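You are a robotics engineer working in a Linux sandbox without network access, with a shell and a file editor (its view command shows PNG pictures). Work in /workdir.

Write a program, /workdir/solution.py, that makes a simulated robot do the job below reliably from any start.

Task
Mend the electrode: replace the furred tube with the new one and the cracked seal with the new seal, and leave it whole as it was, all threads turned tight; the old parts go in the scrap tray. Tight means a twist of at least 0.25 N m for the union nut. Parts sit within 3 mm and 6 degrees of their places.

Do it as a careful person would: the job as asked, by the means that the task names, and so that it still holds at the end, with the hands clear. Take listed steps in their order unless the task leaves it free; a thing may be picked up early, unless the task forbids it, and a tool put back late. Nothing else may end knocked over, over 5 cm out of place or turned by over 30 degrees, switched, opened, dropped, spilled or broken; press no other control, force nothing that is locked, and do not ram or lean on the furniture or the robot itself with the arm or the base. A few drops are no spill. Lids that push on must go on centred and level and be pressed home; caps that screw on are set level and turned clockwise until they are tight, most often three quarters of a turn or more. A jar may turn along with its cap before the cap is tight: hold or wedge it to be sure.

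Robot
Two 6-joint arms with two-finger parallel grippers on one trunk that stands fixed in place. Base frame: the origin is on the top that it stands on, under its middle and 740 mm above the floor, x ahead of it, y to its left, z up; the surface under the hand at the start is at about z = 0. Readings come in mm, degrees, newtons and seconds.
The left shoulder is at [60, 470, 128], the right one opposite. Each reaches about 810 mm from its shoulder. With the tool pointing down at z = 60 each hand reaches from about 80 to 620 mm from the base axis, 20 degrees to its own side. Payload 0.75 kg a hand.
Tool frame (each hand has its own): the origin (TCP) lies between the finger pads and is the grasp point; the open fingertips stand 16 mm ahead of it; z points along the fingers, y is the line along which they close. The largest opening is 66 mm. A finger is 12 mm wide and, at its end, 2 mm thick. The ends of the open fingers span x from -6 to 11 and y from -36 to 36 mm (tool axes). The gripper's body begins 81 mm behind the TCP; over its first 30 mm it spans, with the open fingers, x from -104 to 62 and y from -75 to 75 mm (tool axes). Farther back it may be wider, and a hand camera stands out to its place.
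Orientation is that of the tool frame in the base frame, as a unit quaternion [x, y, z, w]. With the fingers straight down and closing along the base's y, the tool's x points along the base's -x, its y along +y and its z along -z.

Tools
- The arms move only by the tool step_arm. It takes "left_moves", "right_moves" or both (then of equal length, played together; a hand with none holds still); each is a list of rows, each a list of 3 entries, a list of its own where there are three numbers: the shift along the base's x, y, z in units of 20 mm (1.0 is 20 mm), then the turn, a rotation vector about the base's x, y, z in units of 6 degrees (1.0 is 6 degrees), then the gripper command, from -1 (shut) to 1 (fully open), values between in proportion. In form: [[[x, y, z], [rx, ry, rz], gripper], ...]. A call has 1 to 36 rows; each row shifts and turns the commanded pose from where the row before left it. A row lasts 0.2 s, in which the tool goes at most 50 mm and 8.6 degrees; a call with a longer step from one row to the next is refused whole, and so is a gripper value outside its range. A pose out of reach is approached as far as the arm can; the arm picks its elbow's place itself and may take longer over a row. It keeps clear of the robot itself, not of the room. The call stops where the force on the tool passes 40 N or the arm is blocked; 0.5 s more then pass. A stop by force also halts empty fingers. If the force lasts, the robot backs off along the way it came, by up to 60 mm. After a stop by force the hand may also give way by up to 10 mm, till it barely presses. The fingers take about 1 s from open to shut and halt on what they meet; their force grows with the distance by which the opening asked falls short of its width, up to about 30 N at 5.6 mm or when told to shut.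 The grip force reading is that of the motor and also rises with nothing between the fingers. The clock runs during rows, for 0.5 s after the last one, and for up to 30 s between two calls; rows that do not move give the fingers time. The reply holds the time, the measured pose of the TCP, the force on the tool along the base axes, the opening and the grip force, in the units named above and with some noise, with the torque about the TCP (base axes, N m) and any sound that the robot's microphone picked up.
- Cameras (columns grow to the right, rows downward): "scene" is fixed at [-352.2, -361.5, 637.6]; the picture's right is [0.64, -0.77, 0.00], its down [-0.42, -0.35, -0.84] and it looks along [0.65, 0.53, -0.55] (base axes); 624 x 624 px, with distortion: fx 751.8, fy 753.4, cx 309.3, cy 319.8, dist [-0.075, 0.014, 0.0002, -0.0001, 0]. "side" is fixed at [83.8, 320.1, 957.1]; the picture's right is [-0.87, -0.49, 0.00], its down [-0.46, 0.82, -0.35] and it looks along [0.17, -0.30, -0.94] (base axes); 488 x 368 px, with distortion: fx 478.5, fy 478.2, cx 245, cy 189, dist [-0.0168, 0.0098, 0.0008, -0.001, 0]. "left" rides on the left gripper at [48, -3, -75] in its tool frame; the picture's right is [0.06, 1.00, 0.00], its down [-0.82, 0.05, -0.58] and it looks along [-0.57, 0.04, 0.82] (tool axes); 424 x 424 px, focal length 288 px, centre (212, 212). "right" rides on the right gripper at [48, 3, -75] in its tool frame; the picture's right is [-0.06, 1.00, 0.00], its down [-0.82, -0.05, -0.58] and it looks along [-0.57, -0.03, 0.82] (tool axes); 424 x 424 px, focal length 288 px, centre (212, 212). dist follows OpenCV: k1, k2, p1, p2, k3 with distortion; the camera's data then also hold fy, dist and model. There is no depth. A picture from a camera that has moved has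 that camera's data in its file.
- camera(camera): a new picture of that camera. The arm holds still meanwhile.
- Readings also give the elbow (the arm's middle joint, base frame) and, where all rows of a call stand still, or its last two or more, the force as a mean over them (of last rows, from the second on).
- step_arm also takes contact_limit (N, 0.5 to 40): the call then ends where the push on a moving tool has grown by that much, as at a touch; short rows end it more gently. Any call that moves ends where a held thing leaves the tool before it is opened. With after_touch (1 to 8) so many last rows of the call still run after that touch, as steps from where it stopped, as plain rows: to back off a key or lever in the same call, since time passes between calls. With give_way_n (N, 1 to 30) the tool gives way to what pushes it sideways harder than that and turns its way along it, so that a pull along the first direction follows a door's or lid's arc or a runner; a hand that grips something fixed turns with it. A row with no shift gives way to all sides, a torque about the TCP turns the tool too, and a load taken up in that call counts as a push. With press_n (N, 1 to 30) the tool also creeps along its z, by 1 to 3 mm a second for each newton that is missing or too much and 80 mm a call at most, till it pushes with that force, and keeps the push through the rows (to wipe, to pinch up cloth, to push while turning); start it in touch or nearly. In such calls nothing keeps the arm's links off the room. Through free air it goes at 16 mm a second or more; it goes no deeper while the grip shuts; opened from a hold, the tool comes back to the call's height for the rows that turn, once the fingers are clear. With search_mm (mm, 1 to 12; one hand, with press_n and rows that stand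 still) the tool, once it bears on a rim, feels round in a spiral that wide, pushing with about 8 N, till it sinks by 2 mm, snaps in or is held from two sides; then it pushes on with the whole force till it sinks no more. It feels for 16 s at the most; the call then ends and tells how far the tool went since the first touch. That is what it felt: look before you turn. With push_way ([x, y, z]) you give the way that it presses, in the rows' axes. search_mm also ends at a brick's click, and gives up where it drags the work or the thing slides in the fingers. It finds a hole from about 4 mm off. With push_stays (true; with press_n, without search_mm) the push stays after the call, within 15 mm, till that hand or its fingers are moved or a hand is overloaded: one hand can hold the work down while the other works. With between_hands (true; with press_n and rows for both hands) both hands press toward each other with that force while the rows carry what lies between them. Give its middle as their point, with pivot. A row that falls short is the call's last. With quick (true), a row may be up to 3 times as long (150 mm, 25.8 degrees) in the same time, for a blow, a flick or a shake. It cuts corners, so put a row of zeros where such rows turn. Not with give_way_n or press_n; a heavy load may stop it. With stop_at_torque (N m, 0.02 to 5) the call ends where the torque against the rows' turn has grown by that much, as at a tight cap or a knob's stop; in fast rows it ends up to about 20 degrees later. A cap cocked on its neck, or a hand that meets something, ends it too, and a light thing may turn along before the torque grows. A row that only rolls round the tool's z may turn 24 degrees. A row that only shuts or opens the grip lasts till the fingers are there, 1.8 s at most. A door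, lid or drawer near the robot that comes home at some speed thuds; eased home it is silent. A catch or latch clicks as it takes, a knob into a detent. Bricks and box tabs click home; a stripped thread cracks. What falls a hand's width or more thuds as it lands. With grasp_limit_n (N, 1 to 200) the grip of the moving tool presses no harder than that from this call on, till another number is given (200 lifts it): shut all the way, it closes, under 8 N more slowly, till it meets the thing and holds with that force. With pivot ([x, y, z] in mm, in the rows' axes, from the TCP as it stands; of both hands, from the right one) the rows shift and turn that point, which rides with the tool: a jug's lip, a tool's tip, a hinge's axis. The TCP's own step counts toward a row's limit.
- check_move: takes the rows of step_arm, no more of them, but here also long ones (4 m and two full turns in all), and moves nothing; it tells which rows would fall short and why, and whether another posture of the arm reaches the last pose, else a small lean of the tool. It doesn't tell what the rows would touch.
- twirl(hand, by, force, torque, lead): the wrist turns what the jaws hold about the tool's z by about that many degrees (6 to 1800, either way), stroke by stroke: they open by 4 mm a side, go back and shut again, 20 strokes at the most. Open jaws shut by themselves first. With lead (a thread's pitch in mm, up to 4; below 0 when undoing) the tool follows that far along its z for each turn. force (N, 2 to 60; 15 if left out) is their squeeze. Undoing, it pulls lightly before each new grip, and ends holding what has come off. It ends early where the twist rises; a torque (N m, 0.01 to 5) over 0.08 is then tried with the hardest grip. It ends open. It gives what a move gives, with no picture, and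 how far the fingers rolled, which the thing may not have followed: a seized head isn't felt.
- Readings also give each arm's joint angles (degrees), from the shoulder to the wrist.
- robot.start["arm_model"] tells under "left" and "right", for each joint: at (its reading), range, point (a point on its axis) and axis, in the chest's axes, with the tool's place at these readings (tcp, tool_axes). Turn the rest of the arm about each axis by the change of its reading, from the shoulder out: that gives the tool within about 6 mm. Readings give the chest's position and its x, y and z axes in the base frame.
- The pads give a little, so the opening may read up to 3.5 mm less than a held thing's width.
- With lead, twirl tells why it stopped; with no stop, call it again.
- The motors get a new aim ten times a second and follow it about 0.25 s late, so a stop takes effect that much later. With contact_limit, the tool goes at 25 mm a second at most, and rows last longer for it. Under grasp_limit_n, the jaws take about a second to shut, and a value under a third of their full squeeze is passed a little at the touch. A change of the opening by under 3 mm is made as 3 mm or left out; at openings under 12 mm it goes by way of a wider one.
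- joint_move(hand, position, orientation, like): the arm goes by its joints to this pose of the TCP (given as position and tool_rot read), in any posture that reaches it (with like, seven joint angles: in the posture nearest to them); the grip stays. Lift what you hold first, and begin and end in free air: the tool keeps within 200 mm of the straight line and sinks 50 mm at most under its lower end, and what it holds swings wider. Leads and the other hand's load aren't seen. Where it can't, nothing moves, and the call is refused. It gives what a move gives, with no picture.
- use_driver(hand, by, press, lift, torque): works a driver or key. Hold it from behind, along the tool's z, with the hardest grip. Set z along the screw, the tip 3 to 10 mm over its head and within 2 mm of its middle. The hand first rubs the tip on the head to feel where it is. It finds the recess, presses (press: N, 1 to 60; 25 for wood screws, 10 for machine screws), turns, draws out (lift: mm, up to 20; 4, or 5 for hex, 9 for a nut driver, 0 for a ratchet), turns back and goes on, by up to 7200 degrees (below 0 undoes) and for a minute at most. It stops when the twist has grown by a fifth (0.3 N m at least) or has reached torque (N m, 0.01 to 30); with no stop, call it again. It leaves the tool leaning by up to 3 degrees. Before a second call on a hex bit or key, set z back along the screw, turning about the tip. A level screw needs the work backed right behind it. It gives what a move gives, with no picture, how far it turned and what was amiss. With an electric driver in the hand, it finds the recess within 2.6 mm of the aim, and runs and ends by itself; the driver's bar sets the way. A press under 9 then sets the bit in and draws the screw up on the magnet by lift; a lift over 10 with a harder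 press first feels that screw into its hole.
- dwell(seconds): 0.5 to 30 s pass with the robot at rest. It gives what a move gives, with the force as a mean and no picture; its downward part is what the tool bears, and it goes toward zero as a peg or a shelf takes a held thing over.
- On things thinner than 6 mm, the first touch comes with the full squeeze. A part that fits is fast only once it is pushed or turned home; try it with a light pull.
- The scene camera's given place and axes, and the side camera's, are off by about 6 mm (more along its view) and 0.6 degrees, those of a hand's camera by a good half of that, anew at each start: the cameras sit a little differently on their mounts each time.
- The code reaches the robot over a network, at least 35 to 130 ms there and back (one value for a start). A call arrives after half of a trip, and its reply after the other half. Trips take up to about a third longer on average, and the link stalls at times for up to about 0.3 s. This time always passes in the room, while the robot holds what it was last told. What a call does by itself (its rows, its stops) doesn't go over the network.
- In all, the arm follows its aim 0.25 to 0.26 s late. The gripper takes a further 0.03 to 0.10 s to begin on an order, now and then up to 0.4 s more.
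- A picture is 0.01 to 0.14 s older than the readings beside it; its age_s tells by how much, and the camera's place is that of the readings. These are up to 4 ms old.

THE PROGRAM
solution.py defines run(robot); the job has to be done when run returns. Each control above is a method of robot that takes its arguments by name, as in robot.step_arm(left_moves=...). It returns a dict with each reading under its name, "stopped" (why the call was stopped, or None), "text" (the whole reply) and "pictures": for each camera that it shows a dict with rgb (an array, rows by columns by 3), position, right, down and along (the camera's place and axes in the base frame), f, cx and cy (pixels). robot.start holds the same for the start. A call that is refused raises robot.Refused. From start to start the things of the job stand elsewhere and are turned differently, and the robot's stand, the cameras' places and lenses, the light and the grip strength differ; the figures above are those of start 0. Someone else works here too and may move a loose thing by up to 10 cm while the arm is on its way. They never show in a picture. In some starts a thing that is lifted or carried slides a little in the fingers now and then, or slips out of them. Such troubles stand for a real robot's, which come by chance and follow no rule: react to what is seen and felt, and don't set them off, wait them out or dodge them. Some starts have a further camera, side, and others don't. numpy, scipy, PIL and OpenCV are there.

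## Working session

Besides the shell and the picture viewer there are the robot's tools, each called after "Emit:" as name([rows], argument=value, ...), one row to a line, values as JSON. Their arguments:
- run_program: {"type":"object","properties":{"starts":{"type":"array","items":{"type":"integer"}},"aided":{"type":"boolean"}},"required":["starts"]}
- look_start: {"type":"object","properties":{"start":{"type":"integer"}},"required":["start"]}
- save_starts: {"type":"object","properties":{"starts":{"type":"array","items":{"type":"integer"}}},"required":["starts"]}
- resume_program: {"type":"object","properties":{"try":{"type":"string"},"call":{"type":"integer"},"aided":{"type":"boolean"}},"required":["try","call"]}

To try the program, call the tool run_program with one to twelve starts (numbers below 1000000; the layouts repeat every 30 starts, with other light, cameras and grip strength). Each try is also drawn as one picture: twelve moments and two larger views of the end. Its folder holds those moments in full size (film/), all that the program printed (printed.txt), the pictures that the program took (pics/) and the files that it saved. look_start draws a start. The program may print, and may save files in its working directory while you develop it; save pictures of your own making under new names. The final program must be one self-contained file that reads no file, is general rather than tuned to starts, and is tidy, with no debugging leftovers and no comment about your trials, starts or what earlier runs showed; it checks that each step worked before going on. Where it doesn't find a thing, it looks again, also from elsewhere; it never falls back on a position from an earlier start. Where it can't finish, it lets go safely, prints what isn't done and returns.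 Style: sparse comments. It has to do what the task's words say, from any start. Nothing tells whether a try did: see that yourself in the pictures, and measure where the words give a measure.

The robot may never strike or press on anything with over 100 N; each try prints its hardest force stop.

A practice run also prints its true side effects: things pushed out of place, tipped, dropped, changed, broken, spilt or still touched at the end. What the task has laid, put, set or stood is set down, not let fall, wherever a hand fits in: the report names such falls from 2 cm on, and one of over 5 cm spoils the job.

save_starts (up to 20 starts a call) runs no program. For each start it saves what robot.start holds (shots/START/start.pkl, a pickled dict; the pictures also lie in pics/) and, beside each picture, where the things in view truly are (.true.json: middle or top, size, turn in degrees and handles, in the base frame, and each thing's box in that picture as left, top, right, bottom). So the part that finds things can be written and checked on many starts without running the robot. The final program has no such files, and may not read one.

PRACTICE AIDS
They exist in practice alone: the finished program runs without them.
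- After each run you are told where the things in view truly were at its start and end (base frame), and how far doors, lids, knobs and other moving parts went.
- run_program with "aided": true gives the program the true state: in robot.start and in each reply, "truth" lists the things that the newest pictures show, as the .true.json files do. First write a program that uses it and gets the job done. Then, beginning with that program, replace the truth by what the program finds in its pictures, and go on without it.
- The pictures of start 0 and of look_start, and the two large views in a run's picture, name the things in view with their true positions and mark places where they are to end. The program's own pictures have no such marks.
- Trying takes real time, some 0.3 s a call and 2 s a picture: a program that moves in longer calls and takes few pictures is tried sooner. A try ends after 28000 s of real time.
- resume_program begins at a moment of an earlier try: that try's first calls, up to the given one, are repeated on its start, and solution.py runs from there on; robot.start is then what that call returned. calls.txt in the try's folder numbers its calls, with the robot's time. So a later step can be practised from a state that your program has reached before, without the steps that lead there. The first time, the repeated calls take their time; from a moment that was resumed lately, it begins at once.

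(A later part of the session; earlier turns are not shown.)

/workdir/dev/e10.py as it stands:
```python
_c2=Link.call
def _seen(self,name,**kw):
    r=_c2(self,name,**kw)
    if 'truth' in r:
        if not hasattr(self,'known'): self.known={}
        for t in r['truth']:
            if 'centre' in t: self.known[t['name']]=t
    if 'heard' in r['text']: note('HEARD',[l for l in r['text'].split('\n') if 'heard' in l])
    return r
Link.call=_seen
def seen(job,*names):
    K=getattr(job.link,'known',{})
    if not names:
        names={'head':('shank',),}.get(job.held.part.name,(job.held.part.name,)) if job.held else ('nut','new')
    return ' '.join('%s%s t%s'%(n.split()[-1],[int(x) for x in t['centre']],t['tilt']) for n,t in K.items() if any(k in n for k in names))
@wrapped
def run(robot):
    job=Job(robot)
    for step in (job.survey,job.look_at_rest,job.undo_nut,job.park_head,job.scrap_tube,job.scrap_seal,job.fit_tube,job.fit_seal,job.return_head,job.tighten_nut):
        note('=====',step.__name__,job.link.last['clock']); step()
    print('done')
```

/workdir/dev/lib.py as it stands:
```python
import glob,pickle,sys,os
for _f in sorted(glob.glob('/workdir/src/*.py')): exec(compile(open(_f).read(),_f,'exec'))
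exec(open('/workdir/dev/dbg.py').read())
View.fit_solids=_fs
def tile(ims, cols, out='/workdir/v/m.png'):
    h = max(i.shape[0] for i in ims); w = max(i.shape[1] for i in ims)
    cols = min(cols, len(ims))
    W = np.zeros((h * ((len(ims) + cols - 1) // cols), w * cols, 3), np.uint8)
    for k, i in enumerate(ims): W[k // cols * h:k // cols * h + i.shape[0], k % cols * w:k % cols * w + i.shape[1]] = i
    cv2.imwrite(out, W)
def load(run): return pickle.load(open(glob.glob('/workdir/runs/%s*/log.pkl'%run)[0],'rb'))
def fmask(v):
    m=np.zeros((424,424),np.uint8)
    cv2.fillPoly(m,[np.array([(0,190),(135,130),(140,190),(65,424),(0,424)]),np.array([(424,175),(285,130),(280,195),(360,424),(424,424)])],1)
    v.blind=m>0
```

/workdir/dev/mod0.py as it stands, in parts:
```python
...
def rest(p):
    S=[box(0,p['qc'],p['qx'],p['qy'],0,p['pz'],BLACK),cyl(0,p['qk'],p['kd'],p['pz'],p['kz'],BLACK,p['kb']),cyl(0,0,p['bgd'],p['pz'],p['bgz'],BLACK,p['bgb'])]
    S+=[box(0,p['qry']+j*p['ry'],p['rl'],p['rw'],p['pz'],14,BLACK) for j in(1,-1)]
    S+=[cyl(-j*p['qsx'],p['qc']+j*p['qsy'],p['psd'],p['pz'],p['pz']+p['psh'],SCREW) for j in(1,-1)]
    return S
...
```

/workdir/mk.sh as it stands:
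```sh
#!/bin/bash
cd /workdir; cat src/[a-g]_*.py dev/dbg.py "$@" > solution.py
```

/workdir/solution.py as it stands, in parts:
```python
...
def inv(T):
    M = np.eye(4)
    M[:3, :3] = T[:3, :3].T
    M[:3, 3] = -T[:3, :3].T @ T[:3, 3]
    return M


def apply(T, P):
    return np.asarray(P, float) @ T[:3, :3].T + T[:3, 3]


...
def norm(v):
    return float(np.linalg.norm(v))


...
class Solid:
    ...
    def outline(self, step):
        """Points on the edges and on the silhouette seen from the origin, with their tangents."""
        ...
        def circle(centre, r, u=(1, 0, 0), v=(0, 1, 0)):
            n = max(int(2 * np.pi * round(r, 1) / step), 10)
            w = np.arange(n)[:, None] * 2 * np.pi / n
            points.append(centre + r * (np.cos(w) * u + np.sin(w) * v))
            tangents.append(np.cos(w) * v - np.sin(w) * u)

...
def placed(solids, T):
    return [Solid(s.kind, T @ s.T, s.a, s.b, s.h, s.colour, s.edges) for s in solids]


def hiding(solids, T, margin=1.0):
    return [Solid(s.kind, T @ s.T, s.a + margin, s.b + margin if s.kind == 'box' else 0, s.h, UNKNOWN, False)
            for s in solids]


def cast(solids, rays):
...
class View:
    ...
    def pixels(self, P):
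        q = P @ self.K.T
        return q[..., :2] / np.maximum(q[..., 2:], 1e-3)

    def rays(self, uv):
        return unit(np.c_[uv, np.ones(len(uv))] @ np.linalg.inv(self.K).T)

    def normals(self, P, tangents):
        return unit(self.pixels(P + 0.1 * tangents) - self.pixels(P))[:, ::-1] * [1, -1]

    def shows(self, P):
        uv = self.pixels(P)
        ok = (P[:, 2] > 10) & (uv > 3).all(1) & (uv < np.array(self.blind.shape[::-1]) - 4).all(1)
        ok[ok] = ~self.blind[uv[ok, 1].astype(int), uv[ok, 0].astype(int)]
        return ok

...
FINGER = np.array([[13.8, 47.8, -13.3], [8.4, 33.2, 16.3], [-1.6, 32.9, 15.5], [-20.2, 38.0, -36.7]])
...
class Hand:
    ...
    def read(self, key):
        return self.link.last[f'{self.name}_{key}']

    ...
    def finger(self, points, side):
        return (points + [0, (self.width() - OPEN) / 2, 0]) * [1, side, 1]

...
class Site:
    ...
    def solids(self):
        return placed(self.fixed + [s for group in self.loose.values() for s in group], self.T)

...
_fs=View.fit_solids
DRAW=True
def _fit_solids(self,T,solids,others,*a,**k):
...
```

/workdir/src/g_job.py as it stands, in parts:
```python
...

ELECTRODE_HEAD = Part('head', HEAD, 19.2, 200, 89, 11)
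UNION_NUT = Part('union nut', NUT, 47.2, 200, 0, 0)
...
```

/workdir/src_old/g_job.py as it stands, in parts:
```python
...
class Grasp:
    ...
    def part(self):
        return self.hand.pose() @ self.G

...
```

View /workdir/runs/019_start0/film.png

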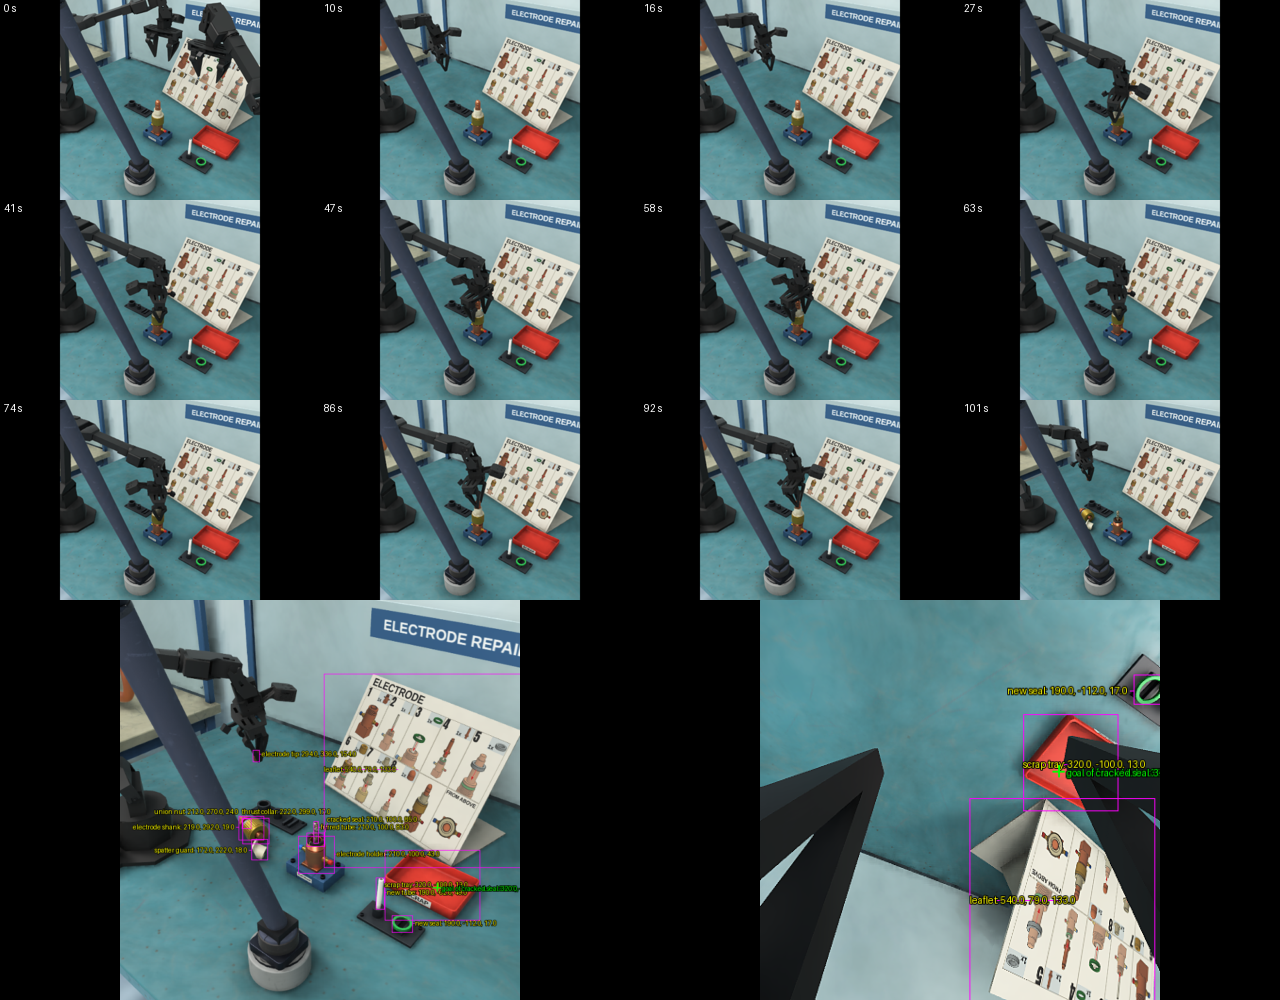

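```bash
cd /workdir; cat dev/e9.py | head -70; ls runs; cd dev; python - <<'E'
from lib import *
log=load('019_start0')
for i in (59,60,61,62):
    print(i,[np.round(np.r_[r[0],r[1]],2).tolist() for r in log[i][1]['left_moves']], {k:v for k,v in log[i][1].items() if k!='left_moves'})
print(log[62][2]['text'])
E
```

```text
def first_half(job):
    link=job.link
    job.park(job.hands[1]); job.undo_nut(); job.park_head()
    hand,holder=job.main,job.holder
    holder.put('tube',OLD_TUBE,40); holder.put('seal',OLD_SEAL,82)
    g=Grasp(hand,OLD_TUBE,74,(2.5,0,0),0)
    hand.glide(g.tool(holder.at(140)))
    job.arrive(hand,holder,g.tool(holder.at(85)))
    hand.glide(g.tool(holder.at(40)),speed=10); g.settle(holder.at(40),across=1.2); hand.relax()
    hand.set_grip(0)
    hand.glide(g.tool(holder.at(130)),speed=10)
    C=apply(job.tray,(0,0,4)); h=hand.outward(C); d=np.array([np.cos(np.radians(h)),np.sin(np.radians(h)),0])
    end=C+40*d+UP*3
    def tool(theta,beta,lift=0):
        s,c=np.sin(np.radians(theta)),np.cos(np.radians(theta))
        return tool_pose(end+74*(UP*c-d*s)+UP*lift,h,beta)
    hand.glide(tool(35,35,130),tool(35,35,10))
    hand.glide(*[tool(th,35,-4) for th in (40,50,60,70,75)],speed=5)
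    hand.relax(); hand.set_grip(30); hand.glide(tool(75,35,130))
    del holder.loose['tube']
    hand.set_grip(OPEN)
    g=Grasp(hand,OLD_SEAL,3.5,(3.4,0,13),16)
    hand.glide(g.tool(holder.at(150)))
    job.arrive(hand,holder,g.tool(holder.at(120)))
    hand.glide(g.tool(holder.at(82)),speed=8); job.sight(hand,holder); g.settle(holder.at(82),height=0.8); hand.relax()
    hand.set_grip(0,8); st(hand,'grip')
    hand.glide(g.tool(holder.at(120)),speed=6); del holder.loose['seal']
    P=C+np.cross(UP,d)*28
    hand.glide(g.tool(P+UP*116),g.tool(P+UP*20)); hand.glide(g.tool(P-UP*3),speed=6); st(hand,'down'); hand.relax(); hand.set_grip(45); st(hand,'open')
    hand.glide(g.tool(P+UP*150)); hand.set_grip(OPEN)
@wrapped
def run(robot):
    job=Job(robot); true_survey(job); link=job.link
    first_half(job)
    hand,holder,stand,rest=job.main,job.holder,job.stand,job.rest
    note('SECOND HALF')
    stand.put('tube',NEW_TUBE,5.8); stand.put('seal',NEW_SEAL,14,-50)
    g=Grasp(hand,NEW_TUBE,70,(2.5,0,0),0)
    job.arrive(hand,stand,g.tool(stand.at(70)))
    hand.glide(g.tool(stand.at(5.8)),speed=10); job.sight(hand,stand); g.settle(stand.at(5.8)); hand.relax()
    hand.set_grip(0); st(hand,'grip')
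    g.G=inv(hand.pose())@pose(stand.at(5.8),(0,0,hand.outward(stand.at(0))))
    del stand.loose['tube']
    hand.glide(g.tool(stand.at(40)),speed=6); job.sight(hand,stand,g)
    hand.glide(g.tool(stand.at(105)))
    job.arrive(hand,holder,g.tool(holder.at(105)),g)
    g.settle(holder.at(92),across=1.5); job.sight(hand,holder,g)
    hand.glide(g.tool(holder.at(70)),speed=5); job.sight(hand,holder,g); g.settle(holder.at(69)); job.sight(hand,holder,g)
    for z in (62,55,48,41,36):
        hand.glide(g.tool(holder.at(z)),speed=4); st(hand,'in %d'%z); note(g.foot())
    job.sight(hand,holder,g)
    hand.relax(); hand.set_grip(OPEN); st(hand,'open'); holder.put('tube',NEW_TUBE,40); job.sight(hand,holder)
    hand.glide(raised(hand.pose(),60))
    g=Grasp(hand,NEW_SEAL,3.5,(3.4,0,13),5)
    hand.glide(g.tool(stand.at(150,-50)))
    job.arrive(hand,stand,g.tool(stand.at(70,-50)))
    hand.glide(g.tool(stand.at(22,-50)),speed=10); job.sight(hand,stand); hand.glide(g.tool(stand.at(14,-50)),speed=5); g.settle(stand.at(14,-50),height=0.8); hand.relax()
    hand.set_grip(0,8); st(hand,'grip')
    g.G=inv(hand.pose())@pose(stand.at(14,-50),(0,0,hand.outward(stand.at(0,-50))))
    del stand.loose['seal']
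    hand.glide(g.tool(stand.at(60,-50)),speed=10); job.sight(hand,stand,g)
    hand.glide(g.tool(stand.at(145,-50)))
    job.arrive(hand,holder,g.tool(holder.at(140)),g)
    g.settle(holder.at(135),across=2)
    hand.glide(g.tool(holder.at(90)),speed=6); job.sight(hand,holder,g); g.settle(holder.at(88),across=0.5); job.sight(hand,holder,g)
    hand.glide(g.tool(holder.at(78)),speed=3); st(hand,'down'); job.sight(hand,holder,g)
    hand.relax(); hand.set_grip(OPEN); st(hand,'open'); holder.put('seal',NEW_SEAL,82); job.sight(hand,holder)
    hand.glide(raised(hand.pose(),80)); job.sight(hand,holder)
    head=Grasp(hand,HEAD,98,(2,0,0),0)
    hand.glide(head.tool(rest.at(90)))
003_start0
004_start0
005_start0
005_start26
006_start0
006_start26
007_start0
008_start0
009_start0
010_start0
011_start0
012_start0
013_start0
014_start0
015_start0
016_start0
017_start0
018_start0
019_start0
019_start11
59 [[0.01, -0.0, 0.72, -0.19, -0.07, 0.04], [-0.0, 0.01, 0.24, 0.0, 0.0, -0.0], [-0.0, 0.01, 0.24, 0.0, 0.0, -0.0], [-0.0, 0.01, 0.24, 0.0, 0.0, -0.0], [-0.0, 0.01, 0.24, 0.0, 0.0, -0.0]] {}
60 [[-0.01, 0.01, 0.18, 0.12, 0.05, 0.01], [-0.0, 0.02, 0.47, -0.03, -0.01, -0.0], [-0.0, 0.02, 0.47, -0.03, -0.01, -0.0], [-0.0, 0.02, 0.47, -0.03, -0.01, -0.0], [-0.0, 0.02, 0.46, -0.02, -0.01, -0.0], [0.0, 0.02, 0.45, -0.02, -0.01, -0.0]] {}
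61 [[-0.03, -0.16, -0.34, 0.34, 0.13, 0.01]] {}
62 [[0.34, 1.23, -0.03, -0.08, -0.06, 0.6], [0.33, 0.97, -0.01, -0.03, -0.02, 0.53], [0.33, 0.97, -0.01, -0.03, -0.02, 0.53], [0.33, 0.97, -0.01, -0.03, -0.02, 0.53], [0.33, 0.97, -0.01, -0.03, -0.02, 0.53], [0.33, 0.97, -0.01, -0.03, -0.02, 0.53], [0.32, 0.96, -0.01, -0.03, -0.02, 0.48], [0.26, 0.98, -0.02, -0.01, 0.04, 0.53], [0.3, 0.99, -0.01, 0.0, 0.0, 0.53], [0.33, 0.96, -0.0, -0.02, -0.02, 0.53], [0.34, 0.96, 0.0, -0.02, -0.03, 0.53], [0.37, 0.94, 0.01, -0.04, -0.06, 0.53]] {}
clock: 98.8
left_position: [293.7, 338.5, 237.3]
left_tool_rot: [0.247, 0.965, -0.019, 0.086]
left_ft_force: [7.9, -5.3, 5.7]
left_torque: [0.25, 0.37, 0.04]
left_grip_width: 18.7
left_grasp_force: 28.5
left_joint angles: [29.7, -23.9, 0.0, 112.4, -0.5, 81.4, 1.1]
left_elbow: [1.8, 503.0, 426.1]
right_position: [256.4, -332.8, 322.5]
right_tool_rot: [-0.3, 0.954, 0.004, 0.005]
right_ft_force: [0.1, 0.0, -0.7]
right_torque: [-0.01, 0.01, -0.03]
right_grip_width: 65.9
right_grasp_force: 0.1
right_joint angles: [34.8, -20.3, 0.0, 92.4, 0.2, 107.2, -0.1]
right_elbow: [20.1, -498.0, 430.0]
left joints allow a turn about the tool's z of: [170.0, -170.0]
chest position: [-0.1, 0.0, 127.8]
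chest axes: [[1.0, 0.0, 0.0], [0.0, 1.0, 0.0], [0.0, 0.0, 1.0]]
heard: pop, thud
```

```bash
cd /workdir/dev; python - <<'E'
from lib import *
import json
log=load('019_start0')
ims=[]
for i in (20,23,51,64):
    rgb=log[i][2]['pictures']['left']['rgb']
    ims.append(cv2.resize((255*(rgb[30:250,110:330]/255.)**0.7).astype(np.uint8),None,fx=2.5,fy=2.5,interpolation=cv2.INTER_CUBIC)[...,::-1])
rgb=cv2.imread('/workdir/runs/019_start0/film/11_101s.png'); print(rgb.shape)
tile(ims,2)
for t in log[64][2]['truth']: print(t)
for t in log[51][2]['truth']: print(t)
E
```

```text
(400, 640, 3)
{'name': 'new tube', 'centre': [190.0, -62.0, 49.0], 'size': [9.0, 9.0, 85.0], 'yaw': -90.0, 'tilt': 0, 'foot_top_z': [6.0, 91.0]}
{'name': 'new seal', 'centre': [190.0, -112.0, 17.0], 'size': [35.0, 35.0, 6.0], 'yaw': -90.0, 'tilt': 0, 'foot_top_z': [14.0, 20.0]}
{'name': 'electrode shank', 'centre': [219.0, 292.0, 19.0], 'size': [34.0, 34.0, 94.0], 'yaw': -16.0, 'tilt': 84, 'foot_top_z': [-7.0, 45.0]}
{'name': 'spatter guard', 'centre': [172.0, 222.0, 18.0], 'size': [44.0, 44.0, 28.0], 'yaw': 177.0, 'tilt': 107, 'foot_top_z': [-15.0, 51.0]}
{'name': 'union nut', 'centre': [212.0, 270.0, 24.0], 'size': [48.0, 48.0, 34.0], 'yaw': 163.0, 'tilt': 90, 'foot_top_z': [-10.0, 57.0]}
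{'name': 'electrode tip', 'centre': [294.0, 336.0, 154.0], 'size': [20.0, 20.0, 23.0], 'yaw': -51.0, 'tilt': 2, 'foot_top_z': [142.0, 166.0]}
{'name': 'scrap tray', 'top': [320.0, -100.0, 4.0], 'size': [138.0, 98.0], 'yaw': -90.0}
{'name': 'electrode holder', 'centre': [210.0, 100.0, 43.0], 'size': [82.0, 40.0, 85.0], 'yaw': -90.0, 'tilt': 0, 'foot_top_z': [0.0, 85.0]}
{'name': 'leaflet', 'centre': [540.0, 79.0, 133.0], 'size': [420.0, 193.0, 265.0], 'yaw': -103.0, 'tilt': 0, 'foot_top_z': [0.0, 265.0]}
{'name': 'scrap tray', 'centre': [320.0, -100.0, 13.0], 'size': [150.0, 110.0, 25.0], 'yaw': -90.0, 'tilt': 0, 'foot_top_z': [0.0, 25.0]}
{'name': 'new tube', 'centre': [190.0, -62.0, 49.0], 'size': [9.0, 9.0, 85.0], 'yaw': -90.0, 'tilt': 0, 'foot_top_z': [6.0, 91.0]}
{'name': 'new seal', 'centre': [190.0, -112.0, 17.0], 'size': [35.0, 35.0, 6.0], 'yaw': -90.0, 'tilt': 0, 'foot_top_z': [14.0, 20.0]}
{'name': 'electrode shank', 'centre': [210.0, 100.0, 113.0], 'size': [34.0, 34.0, 94.0], 'yaw': -90.0, 'tilt': 0, 'foot_top_z': [66.0, 160.0]}
{'name': 'spatter guard', 'centre': [210.0, 99.0, 129.0], 'size': [44.0, 44.0, 28.0], 'yaw': 62.0, 'tilt': 0, 'foot_top_z': [115.0, 143.0]}
{'name': 'union nut', 'centre': [210.0, 100.0, 98.0], 'size': [48.0, 48.0, 34.0], 'yaw': 62.0, 'tilt': 0, 'foot_top_z': [81.0, 115.0]}
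{'name': 'electrode tip', 'centre': [210.0, 100.0, 162.0], 'size': [20.0, 20.0, 23.0], 'yaw': -90.0, 'tilt': 0, 'foot_top_z': [150.0, 173.0]}
{'name': 'scrap tray', 'top': [320.0, -100.0, 4.0], 'size': [138.0, 98.0], 'yaw': -90.0}
{'name': 'electrode holder', 'centre': [210.0, 100.0, 43.0], 'size': [82.0, 40.0, 85.0], 'yaw': -90.0, 'tilt': 0, 'foot_top_z': [0.0, 85.0]}
{'name': 'scrap tray', 'centre': [320.0, -100.0, 13.0], 'size': [150.0, 110.0, 25.0], 'yaw': -90.0, 'tilt': 0, 'foot_top_z': [0.0, 25.0]}
{'name': 'leaflet', 'centre': [540.0, 79.0, 133.0], 'size': [420.0, 193.0, 265.0], 'yaw': -103.0, 'tilt': 0, 'foot_top_z': [0.0, 265.0]}
```

View /workdir/v/m.png

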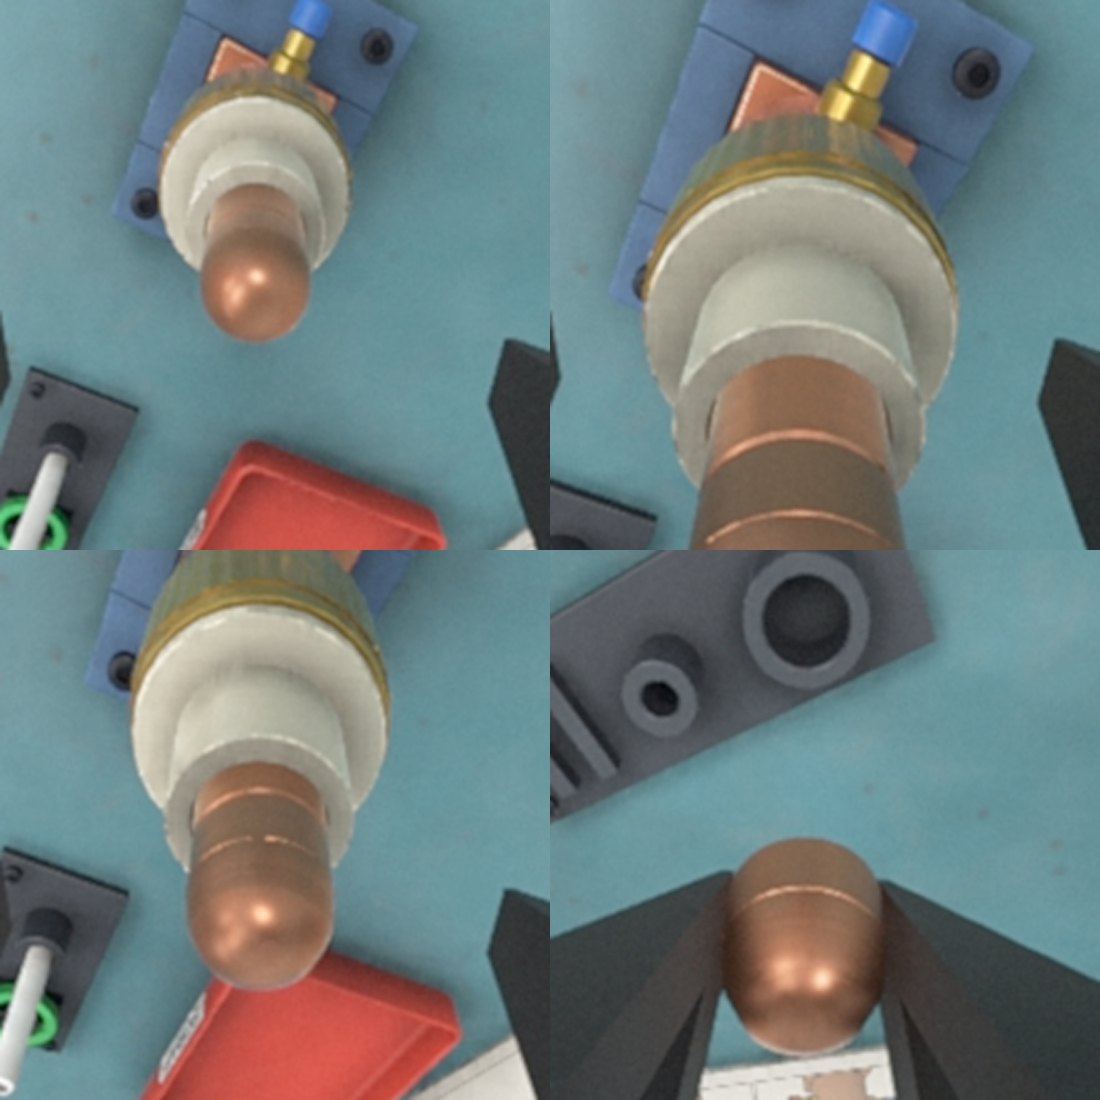

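```bash
cd /workdir; sed -i "s/Part('head', HEAD, 19.2, 200, 89, 11)/Part('head', HEAD, 19.2, 200, 81.5, 13)/" src/g_job.py; ./mk.sh dev/e10.py
```

```text
(no output)
```

Emit:
run_program(starts=[0,11], aided=true)

```text
start 0: the program ran to its end; ended at 158 s after 107 calls; force stops 0; side effects: el seal old is still touched; picture: runs/020_start0/film.png
truly, at the start (base frame, mm): new tube middle [190.0, -62.0, 49.0], turned -90.0 degrees; new seal middle [190.0, -112.0, 17.0], turned -90.0 degrees; electrode shank middle [210.0, 100.0, 113.0], turned -90.0 degrees; spatter guard middle [210.0, 100.0, 122.0], turned -90.0 degrees; union nut middle [210.0, 100.0, 91.0], turned -90.0 degrees; electrode tip middle [210.0, 100.0, 162.0], turned -90.0 degrees; scrap tray top [320.0, -100.0, 4.0], turned -90.0 degrees; electrode holder middle [210.0, 100.0, 43.0], turned -90.0 degrees; scrap tray middle [320.0, -100.0, 13.0], turned -90.0 degrees; leaflet middle [540.0, 79.0, 133.0], turned -103.0 degrees
truly, at the end (base frame, mm): new tube middle [190.0, -62.0, 49.0], turned -90.0 degrees; new seal middle [190.0, -112.0, 17.0], turned -90.0 degrees; electrode shank middle [300.0, 333.0, 53.0], turned -52.0 degrees; spatter guard middle [300.0, 333.0, 62.0], turned 99.0 degrees; union nut middle [299.0, 333.0, 31.0], turned 99.0 degrees; electrode tip middle [300.0, 333.0, 102.0], turned -52.0 degrees; furred tube middle [333.0, -99.0, 9.0], turned -158.0 degrees; cracked seal middle [285.0, -17.0, 191.0], turned -88.0 degrees; scrap tray top [323.0, -104.0, 4.0], turned -90.0 degrees; electrode holder middle [210.0, 100.0, 43.0], turned -90.0 degrees; scrap tray middle [323.0, -104.0, 13.0], turned -90.0 degrees; leaflet middle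 [540.0, 79.0, 133.0], turned -103.0 degrees
ne 1262, in run
    note('=====',step.__name__,job.link.last['clock']); step()
                                                        ~~~~^^
  File "solution.py", line 1151, in scrap_seal
    self.over_tray()
    ~~~~~~~~~~~~~~^^
  File "solution.py", line 1093, in over_tray
    quality, T = view.search(TRAY, middle, 130, self.occluders(view))
                                                ~~~~~~~~~~~~~~^^^^^^
  File "solution.py", line 816, in occluders
    raise Trouble(f'the {self.held.part.name} is not seen in the fingers')
<run_path>.Trouble: the cracked seal is not seen in the fingers

start 11: the program ran to its end; ended at 101 s after 63 calls; force stops 0; side effects: el shank is still touched; el tip is still touched; picture: runs/020_start11/film.png
truly, at the start (base frame, mm): new tube middle [140.0, -162.0, 49.0], turned -90.0 degrees; new seal middle [140.0, -212.0, 17.0], turned -90.0 degrees; electrode shank middle [160.0, 0.0, 113.0], turned -90.0 degrees; spatter guard middle [160.0, 0.0, 122.0], turned -90.0 degrees; union nut middle [160.0, 0.0, 91.0], turned -90.0 degrees; electrode tip middle [160.0, 0.0, 162.0], turned -90.0 degrees; scrap tray top [270.0, -200.0, 4.0], turned -90.0 degrees; scrap tray middle [270.0, -200.0, 13.0], turned -90.0 degrees; leaflet middle [418.0, 144.0, 133.0], turned -102.0 degrees; electrode holder middle [160.0, 0.0, 43.0], turned -90.0 degrees
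truly, at the end (base frame, mm): new tube middle [140.0, -162.0, 49.0], turned -90.0 degrees; new seal middle [140.0, -212.0, 17.0], turned -90.0 degrees; electrode shank middle [250.0, 233.0, 75.0], turned -64.0 degrees; spatter guard middle [250.0, 233.0, 84.0], turned 77.0 degrees; union nut middle [250.0, 233.0, 53.0], turned 79.0 degrees; electrode tip middle [250.0, 233.0, 124.0], turned -64.0 degrees; furred tube middle [161.0, 2.0, 83.0], turned -89.0 degrees; cracked seal middle [160.0, 0.0, 85.0], turned -90.0 degrees; scrap tray top [270.0, -200.0, 4.0], turned -90.0 degrees; leaflet middle [418.0, 144.0, 133.0], turned -102.0 degrees; electrode holder middle [160.0, 0.0, 43.0], turned -90.0 degrees; scrap tray middle [270.0, -200.0, 13.0], turned -90.0 degrees
 recent call last):
  File "solution.py", line 1238, in run
    try: f(robot)
         ~^^^^^^^
  File "solution.py", line 1262, in run
    note('=====',step.__name__,job.link.last['clock']); step()
                                                        ~~~~^^
  File "solution.py", line 1047, in park_head
    self.insert(rest, 31, PLATE, 3)
    ~~~~~~~~~~~^^^^^^^^^^^^^^^^^^^^
  File "solution.py", line 960, in insert
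    self.sight(site)
    ~~~~~~~~~~^^^^^^
  File "solution.py", line 831, in sight
    raise Trouble(f'lost sight of the {site.name}')
<run_path>.Trouble: lost sight of the rest
```

```bash
cd /workdir; grep -v '^ ' runs/020_start0/notes.txt | tail -n +15 | cut -c1-260; echo; grep -v '^ ' runs/020_start11/notes.txt | tail -n +15| cut -c1-260; cat mont.py; ls runs/020_start11/fit_006* runs/020_start0/fit_01*
```

```text
47 ===== park_head 79.9
49 sight holder 0 0.88 136 [-0.33, -0.99, 2.87, -2.31, -0.87, -0.13]  tube[190, -62, 49] t0 seal[190, -112, 17] t0 nut[210, 100, 98] t0
50 take head [-0.76, 0.29, 0.65, 0.02, -0.08, 0.34]
53 took 19.4 30.1 [-0.97, 1.23, 0.66, 0.18, -0.06, 0.25] tube[190, -62, 49] t0 seal[190, -112, 17] t0 nut[210, 100, 98] t0
59 held 1 0.98 [-0.14, -0.27, -0.53, 0.1, 0.14, -0.0]
59 sight rest 0 0.9 200 [1.01, -0.02, 0.67, -1.38, -1.51, -0.06] [295.17, 340.12, 56.57] shank[294, 337, 103] t0
61 held 1 0.99 [0.01, 0.05, 0.01, -0.05, 0.02, 0.0]
61 sight rest 0 0.89 228 [0.56, -0.12, 1.37, -1.15, -1.44, -0.01] [297.37, 335.33, 29.67] shank[297, 332, 76] t0
64 held 1 0.99 [-0.03, -0.03, 0.0, 0.03, -0.03, -0.0]
64 sight rest 0 0.85 213 [0.38, -0.03, 1.11, -1.33, -1.66, -0.1] [301.29, 334.68, 29.88] shank[300, 332, 77] t1
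65 lower [-0.03, 0.76, 25.68] 0.14 [-2.2, -1.3, 1.7] shank[300, 333, 72] t1
66 lower [0.36, 0.49, 19.38] 0.09 [0.5, 0.5, 1.7] shank[300, 332, 66] t1
67 lower [-1.08, 0.43, 13.69] 0.31 [-0.5, 0.5, 1.1] shank[299, 332, 61] t0
68 lower [-0.68, 0.93, 8.99] 0.31 [-1.3, -0.6, 1.7] shank[299, 333, 56] t0
69 lower [1.19, -0.23, 6.47] 0.16 [-0.6, 0.8, 6.7] shank[300, 332, 53] t1
72 ===== scrap_tube 109.2
76 sight holder 0 0.88 233 [-1.28, -2.47, 3.53, -1.92, -1.11, -0.0]  tube[190, -62, 49] t0 seal[190, -112, 17] t0 nut[299, 333, 31] t0
78 sight holder 0 0.77 203 [-0.88, -2.2, 3.21, -1.76, -1.08, 0.05]  tube[190, -62, 49] t0 seal[190, -112, 17] t0 nut[299, 333, 31] t0
79 take furred tube [-0.92, 0.82, 0.5, -0.28, 0.11, -0.15]
82 took 7.6 20.3 [-0.81, 1.27, 0.3, -0.03, 0.08, -0.13] tube[190, -62, 49] t0 seal[190, -112, 17] t0 nut[299, 333, 31] t0
87 tray 0.78 [324.43, -95.28, 0.0] tray[320, -100, 13] t0
89 laid 7.6 [331.12, -78.6, 27.91] [331.55, -77.08, 27.7] tray[322, -104, 13] t0 tube[334, -98, 16] t79
92 ===== scrap_seal 138.7
97 sight holder 0 0.86 265 [-1.38, -2.11, 3.67, -1.93, -1.05, -0.02]  tube[190, -62, 49] t0 seal[190, -112, 17] t0 nut[299, 333, 31] t0
99 sight holder 0 0.76 226 [-1.1, -2.28, 3.4, -1.8, -1.09, -0.0]  tube[190, -62, 49] t0 seal[190, -112, 17] t0 nut[299, 333, 31] t0
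101 take cracked seal [0.28, -0.42, 0.04, -0.58, -0.31, 0.06]
103 took 34.9 4.9 [0.18, 0.12, -0.46, -0.42, -0.27, 0.07] tube[190, -62, 49] t0 seal[190, -112, 17] t0 nut[299, 333, 31] t0
107 held 20 0.44 [-0.22, 0.2, 2.66, 0.43, -10.38, -0.05]
107 Traceback (most recent call last):
<run_path>.Trouble: the cracked seal is not seen in the fingers


48 ===== park_head 81.0
50 sight holder 0 0.81 107 [-2.54, -9.86, -0.67, 0.45, -0.65, 0.13]  tube[140, -162, 49] t0 seal[140, -212, 17] t0 nut[160, 0, 98] t0
52 take head [0.34, 0.34, 0.49, -0.37, -0.26, -0.11]
55 took 19.2 33.4 [-0.44, 0.24, -0.11, -0.36, -0.3, -0.52] tube[140, -162, 49] t0 seal[140, -212, 17] t0 nut[160, 0, 98] t0
61 held 1 0.97 [-3.59, -0.57, -0.33, 0.3, -1.99, -0.01]
61 sight rest 0 0.98 78 [-1.7, 0.96, -1.67, 1.04, -0.39, -0.01] [246.51, 234.23, 59.23] shank[249, 236, 106] t2
63 held 1 0.97 [0.08, -0.12, -0.05, 0.13, 0.09, -0.0]
63 Traceback (most recent call last):
<run_path>.Trouble: lost sight of the rest

import sys
from PIL import Image, ImageDraw
def mont(files,out,cols=3,size=None,crop=None):
    ims=[Image.open(f).convert('RGB') for f in files]
    if crop: ims=[i.crop(crop) for i in ims]
    if size: ims=[i.resize((size,int(size*i.size[1]/i.size[0])),Image.LANCZOS) for i in ims]
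    w=max(i.size[0] for i in ims);h=max(i.size[1] for i in ims)
    cols=min(cols,len(ims))
    W=Image.new('RGB',(w*cols,h*((len(ims)+cols-1)//cols)))
    for k,i in enumerate(ims):
        ImageDraw.Draw(i).text((3,3),files[k].split('/')[-1],fill=(255,255,0))
        W.paste(i,((k%cols)*w,(k//cols)*h))
    W.save(out)
if __name__=='__main__':
    mont(sys.argv[3:],'v/m.png',int(sys.argv[1]),int(sys.argv[2]) or None)
runs/020_start0/fit_0107_057.jpg
runs/020_start0/fit_0107_058.jpg
runs/020_start0/fit_0107_059.jpg
runs/020_start0/fit_0107_060.jpg
runs/020_start0/fit_0107_061.jpg
runs/020_start0/fit_0107_062.jpg
runs/020_start0/fit_0107_063.jpg
runs/020_start0/fit_0107_064.jpg
runs/020_start0/fit_0107_065.jpg
runs/020_start0/fit_0107_066.jpg
runs/020_start0/fit_0107_067.jpg
runs/020_start0/fit_0107_068.jpg
runs/020_start0/fit_0107_069.jpg
runs/020_start0/fit_0107_070.jpg
runs/020_start0/fit_0107_071.jpg
runs/020_start0/fit_0107_072.jpg
runs/020_start0/fit_0107_073.jpg
runs/020_start0/fit_0107_074.jpg
runs/020_start0/fit_0107_075.jpg
runs/020_start0/fit_0107_076.jpg
runs/020_start11/fit_0061_041.jpg
runs/020_start11/fit_0061_042.jpg
runs/020_start11/fit_0063_043.jpg
runs/020_start11/fit_0063_044.jpg
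runs/020_start11/fit_0063_045.jpg
```

```bash
cd /workdir; python mont.py 2 640 runs/020_start11/fit_0061_042.jpg runs/020_start11/fit_0063_044.jpg runs/020_start11/fit_0018_032.jpg runs/020_start0/fit_0107_057.jpg runs/020_start0/fit_0099_*.jpg runs/020_start0/fit_0064_*46.jpg
```

```text
(no output)
```

View /workdir/v/m.png

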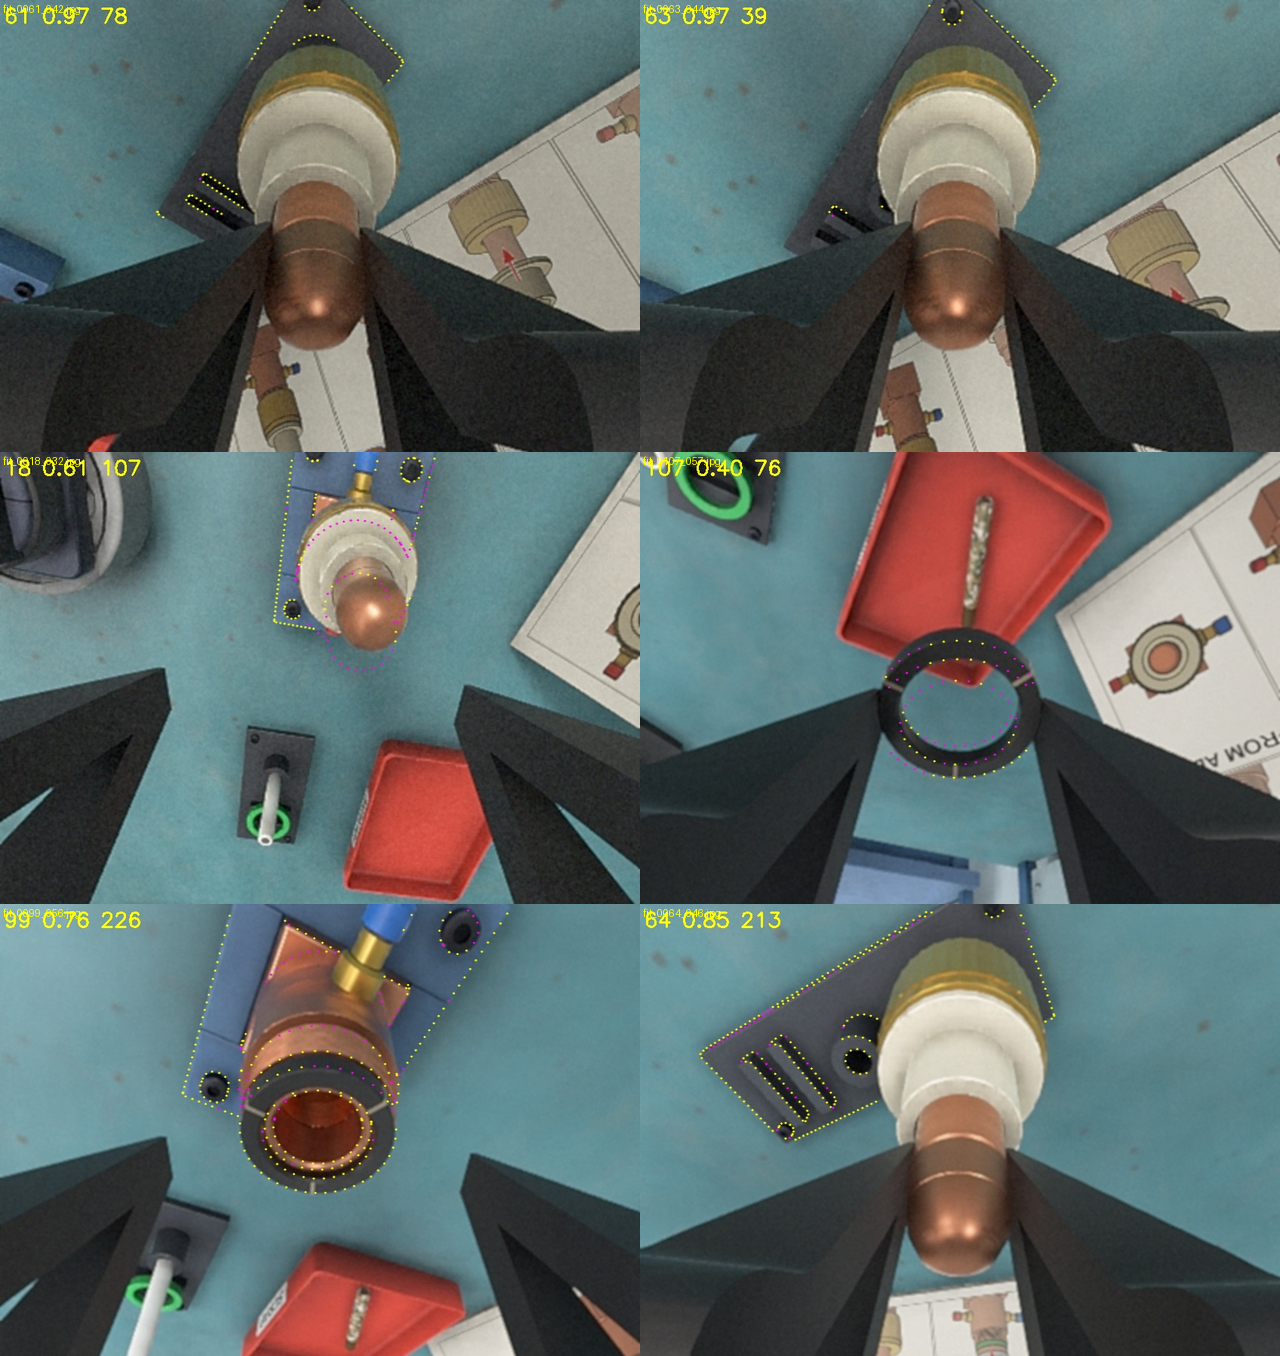

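```bash
cd /workdir/dev; cat > rp.py <<'E'
from lib import *
class Stop(BaseException): pass
class Replay:
    class Refused(Exception): pass
    def __init__(s,log,stop): s.log,s.i,s.stop=log,0,stop; s.start=log[0][2]; s.last=s.start
    def __getattr__(s,name):
        def f(**kw):
            if name=='camera':
                s.i+=1
                while s.i<len(s.log) and s.log[s.i][0]!='camera':
                    s.i+=1
            elif s.i+1<len(s.log) and s.log[s.i+1][0]!='camera': s.i+=1
            else: return s.last
            if s.i>s.stop or s.i>=len(s.log): raise Stop()
            r=s.log[s.i][2]
            if name!='camera': s.last=r
            return r
        return f
def old(run):
    """Namespace of the program as it ran."""
    src=open(glob.glob('/workdir/runs/%s*/solution.py'%run)[0]).read().replace('DRAW=True','DRAW=False')
    ns={'__name__':'old'}; exec(compile(src,'old','exec'),ns); return ns
def states(run,stop=10**6):
    """The job's state at each picture of a hand camera, by replaying the program that ran."""
    import copy
    ns=old(run); log=load(run); R=Replay(log,stop); out={}; jobs=[]
    J=ns['Job']; init=J.__init__
    def keep(self,robot): init(self,robot); jobs.append(self)
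    J.__init__=keep
    look=ns['Hand'].look
    def look2(self):
        v=look(self)
        if jobs:
            job=jobs[0]; link=job.link; robot=link.robot; link.robot=None
            out[R.i]=(copy.deepcopy(job,{id(link.last):link.last}),copy.deepcopy(v)); link.robot=robot
        return v
    ns['Hand'].look=look2
    cwd=os.getcwd(); os.chdir('/tmp')
    try: ns['run'](R)
    except Stop: pass
    os.chdir(cwd)
    return out,ns
def renew(job,v):
    """Gives the objects the classes of the present code."""
    v.__class__=View; job.__class__=Job
    for h in job.hands: h.__class__=Hand
    for n in ('holder','stand','rest','tray'):
        s=getattr(job,n); s.__class__=Site
        for x in s.fixed+[y for g in s.loose.values() for y in g]: x.__class__=Solid
    if job.held: job.held.__class__=Grasp
    return job,v
E
cat > t1.py <<'E'
from rp import *
S,ns=states('020_start11')
print(list(S))
job,v=renew(*S[63]); hand=job.active; g=job.held
C=inv(hand.mount)
im=cv2.resize((255*(v.rgb/255.)**0.6).astype(np.uint8),None,fx=4,fy=4,interpolation=cv2.INTER_CUBIC)[...,::-1].copy()
def dot(P,c):
    for p in v.pixels(P): cv2.circle(im,tuple(((p+0.5)*4).astype(int)),2,c,-1)
w=np.linspace(0,6.28,40)
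for z,c in ((84,(0,255,255)),(70,(255,255,0))): dot(apply(C@g.G,np.c_[10*np.cos(w),10*np.sin(w),0*w+z]),c)
for s in (-1,1): dot(apply(C,hand.finger(FINGER,s)),(0,0,255))
print([apply(inv(g.G),hand.finger(FINGER,s))[1:3] for s in (-1,1)])
cv2.imwrite('/workdir/v/m.png',im[:1100,400:1300])
s=placed(job.rest.solids(),inv(v.T))
P,t=s[0].outline(6); keep=v.shows(P); P=P[keep]; n=v.normals(P,t[keep]); uv=v.pixels(P)
oth=hiding(g.part.solids,C@g.G)
d,c,wh=cast(s+oth,v.rays(np.vstack([uv + k * n for k in (-1.6, -0.3, 0.3, 1.6)])))
for i in range(0,len(P),3): print(uv[i].round(),(d.reshape(4,-1)[:,i]-norm(P[i])).round(1),wh.reshape(4,-1)[:,i],c.reshape(4,-1,3)[:,i,1])
E
python t1.py
```

```text
Traceback (most recent call last):
  File "old", line 1238, in run
  File "old", line 1262, in run
  File "old", line 1047, in park_head
  File "old", line 960, in insert
  File "old", line 831, in sight
old.Trouble: lost sight of the rest

[2, 4, 11, 14, 18, 20, 23, 50, 61, 63]
[array([[-4.69626847, -9.64322517, 76.52418298],
       [ 5.03040041, -9.34628612, 78.98055016]]), array([[-4.69626847,  9.95675961, 76.54860899],
       [ 5.03040041,  9.65369912, 79.00422843]])]
[270.  48.] [ inf  inf -1.7 -6. ] [-1 -1  0  0] [88.   88.   32.24 52.  ]
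[246.  24.] [ inf  inf -1.6 -5.9] [-1 -1  0  0] [88.   88.   32.24 52.  ]
[272.  51.] [inf 1.6 0.  0.1] [-1  0  0  0] [88.   32.24 52.   52.  ]
[247.  26.] [inf 1.5 0.  0.1] [-1  0  0  0] [88.   32.24 52.   52.  ]
[275.  53.] [-3.1 -1.6  inf  inf] [ 0  0 -1 -1] [52.   32.24 88.   88.  ]
[176.  30.] [ inf  inf -3.7 -6. ] [-1 -1  0  0] [88.   88.   32.24 52.  ]
[159.  58.] [ inf  inf -4.  -6.1] [-1 -1  0  0] [88.   88.   32.24 52.  ]
[144.  82.] [ inf  inf -4.3 -6.3] [-1 -1  0  0] [88.   88.   32.24 52.  ]
[131. 104.] [ inf  inf -4.8 -6.6] [-1 -1  0  0] [88.   88.   32.24 52.  ]
[119. 123.] [ inf  inf -5.2 -6.8] [-1 -1  0  0] [88.   88.   32.24 52.  ]
[108. 141.] [ inf  inf -5.7 -7.1] [-1 -1  0  0] [88.   88.   32.24 52.  ]
[175.  33.] [inf 3.6 0.  0. ] [-1  0  0  0] [88.   32.24 52.   52.  ]
[158.  61.] [inf 3.9 0.  0. ] [-1  0  0  0] [88.   32.24 52.   52.  ]
[142.  85.] [inf 4.3 0.  0. ] [-1  0  0  0] [88.   32.24 52.   52.  ]
[129. 107.] [inf 4.7 0.  0. ] [-1  0  0  0] [88.   32.24 52.   52.  ]
[117. 127.] [inf 5.2 0.  0. ] [-1  0  0  0] [88.   32.24 52.   52.  ]
[188. 151.] [-137.9 -137.1 -136.7 -135.9] [11 11 11 11] [0. 0. 0. 0.]
[203. 134.] [-124.4 -123.8 -123.6 -123. ] [11 11 11 11] [0. 0. 0. 0.]
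[219. 116.] [-108.9 -109.1 -109.1 -109.3] [10 10 10 10] [0. 0. 0. 0.]
[236.  95.] [-86.7 -87.  -87.1 -87.3] [10 10 10 10] [0. 0. 0. 0.]
[256.  73.] [-69.1 -70.9 -71.5 -72.7] [8 8 8 8] [0. 0. 0. 0.]
[188. 155.] [-134.8 -134.1 -133.7 -132.9] [11 11 11 11] [0. 0. 0. 0.]
[203. 139.] [-121.5 -120.9 -120.7 -120.2] [11 11 11 11] [0. 0. 0. 0.]
[219. 120.] [-103.1 -103.2 -103.3 -103.5] [10 10 10 10] [0. 0. 0. 0.]
[237.  99.] [-84.4 -84.7 -84.8 -85. ] [10 10 10 10] [0. 0. 0. 0.]
[257.  76.] [-67.2 -68.1 -68.2 -68.3] [8 8 8 8] [0. 0. 0. 0.]
```

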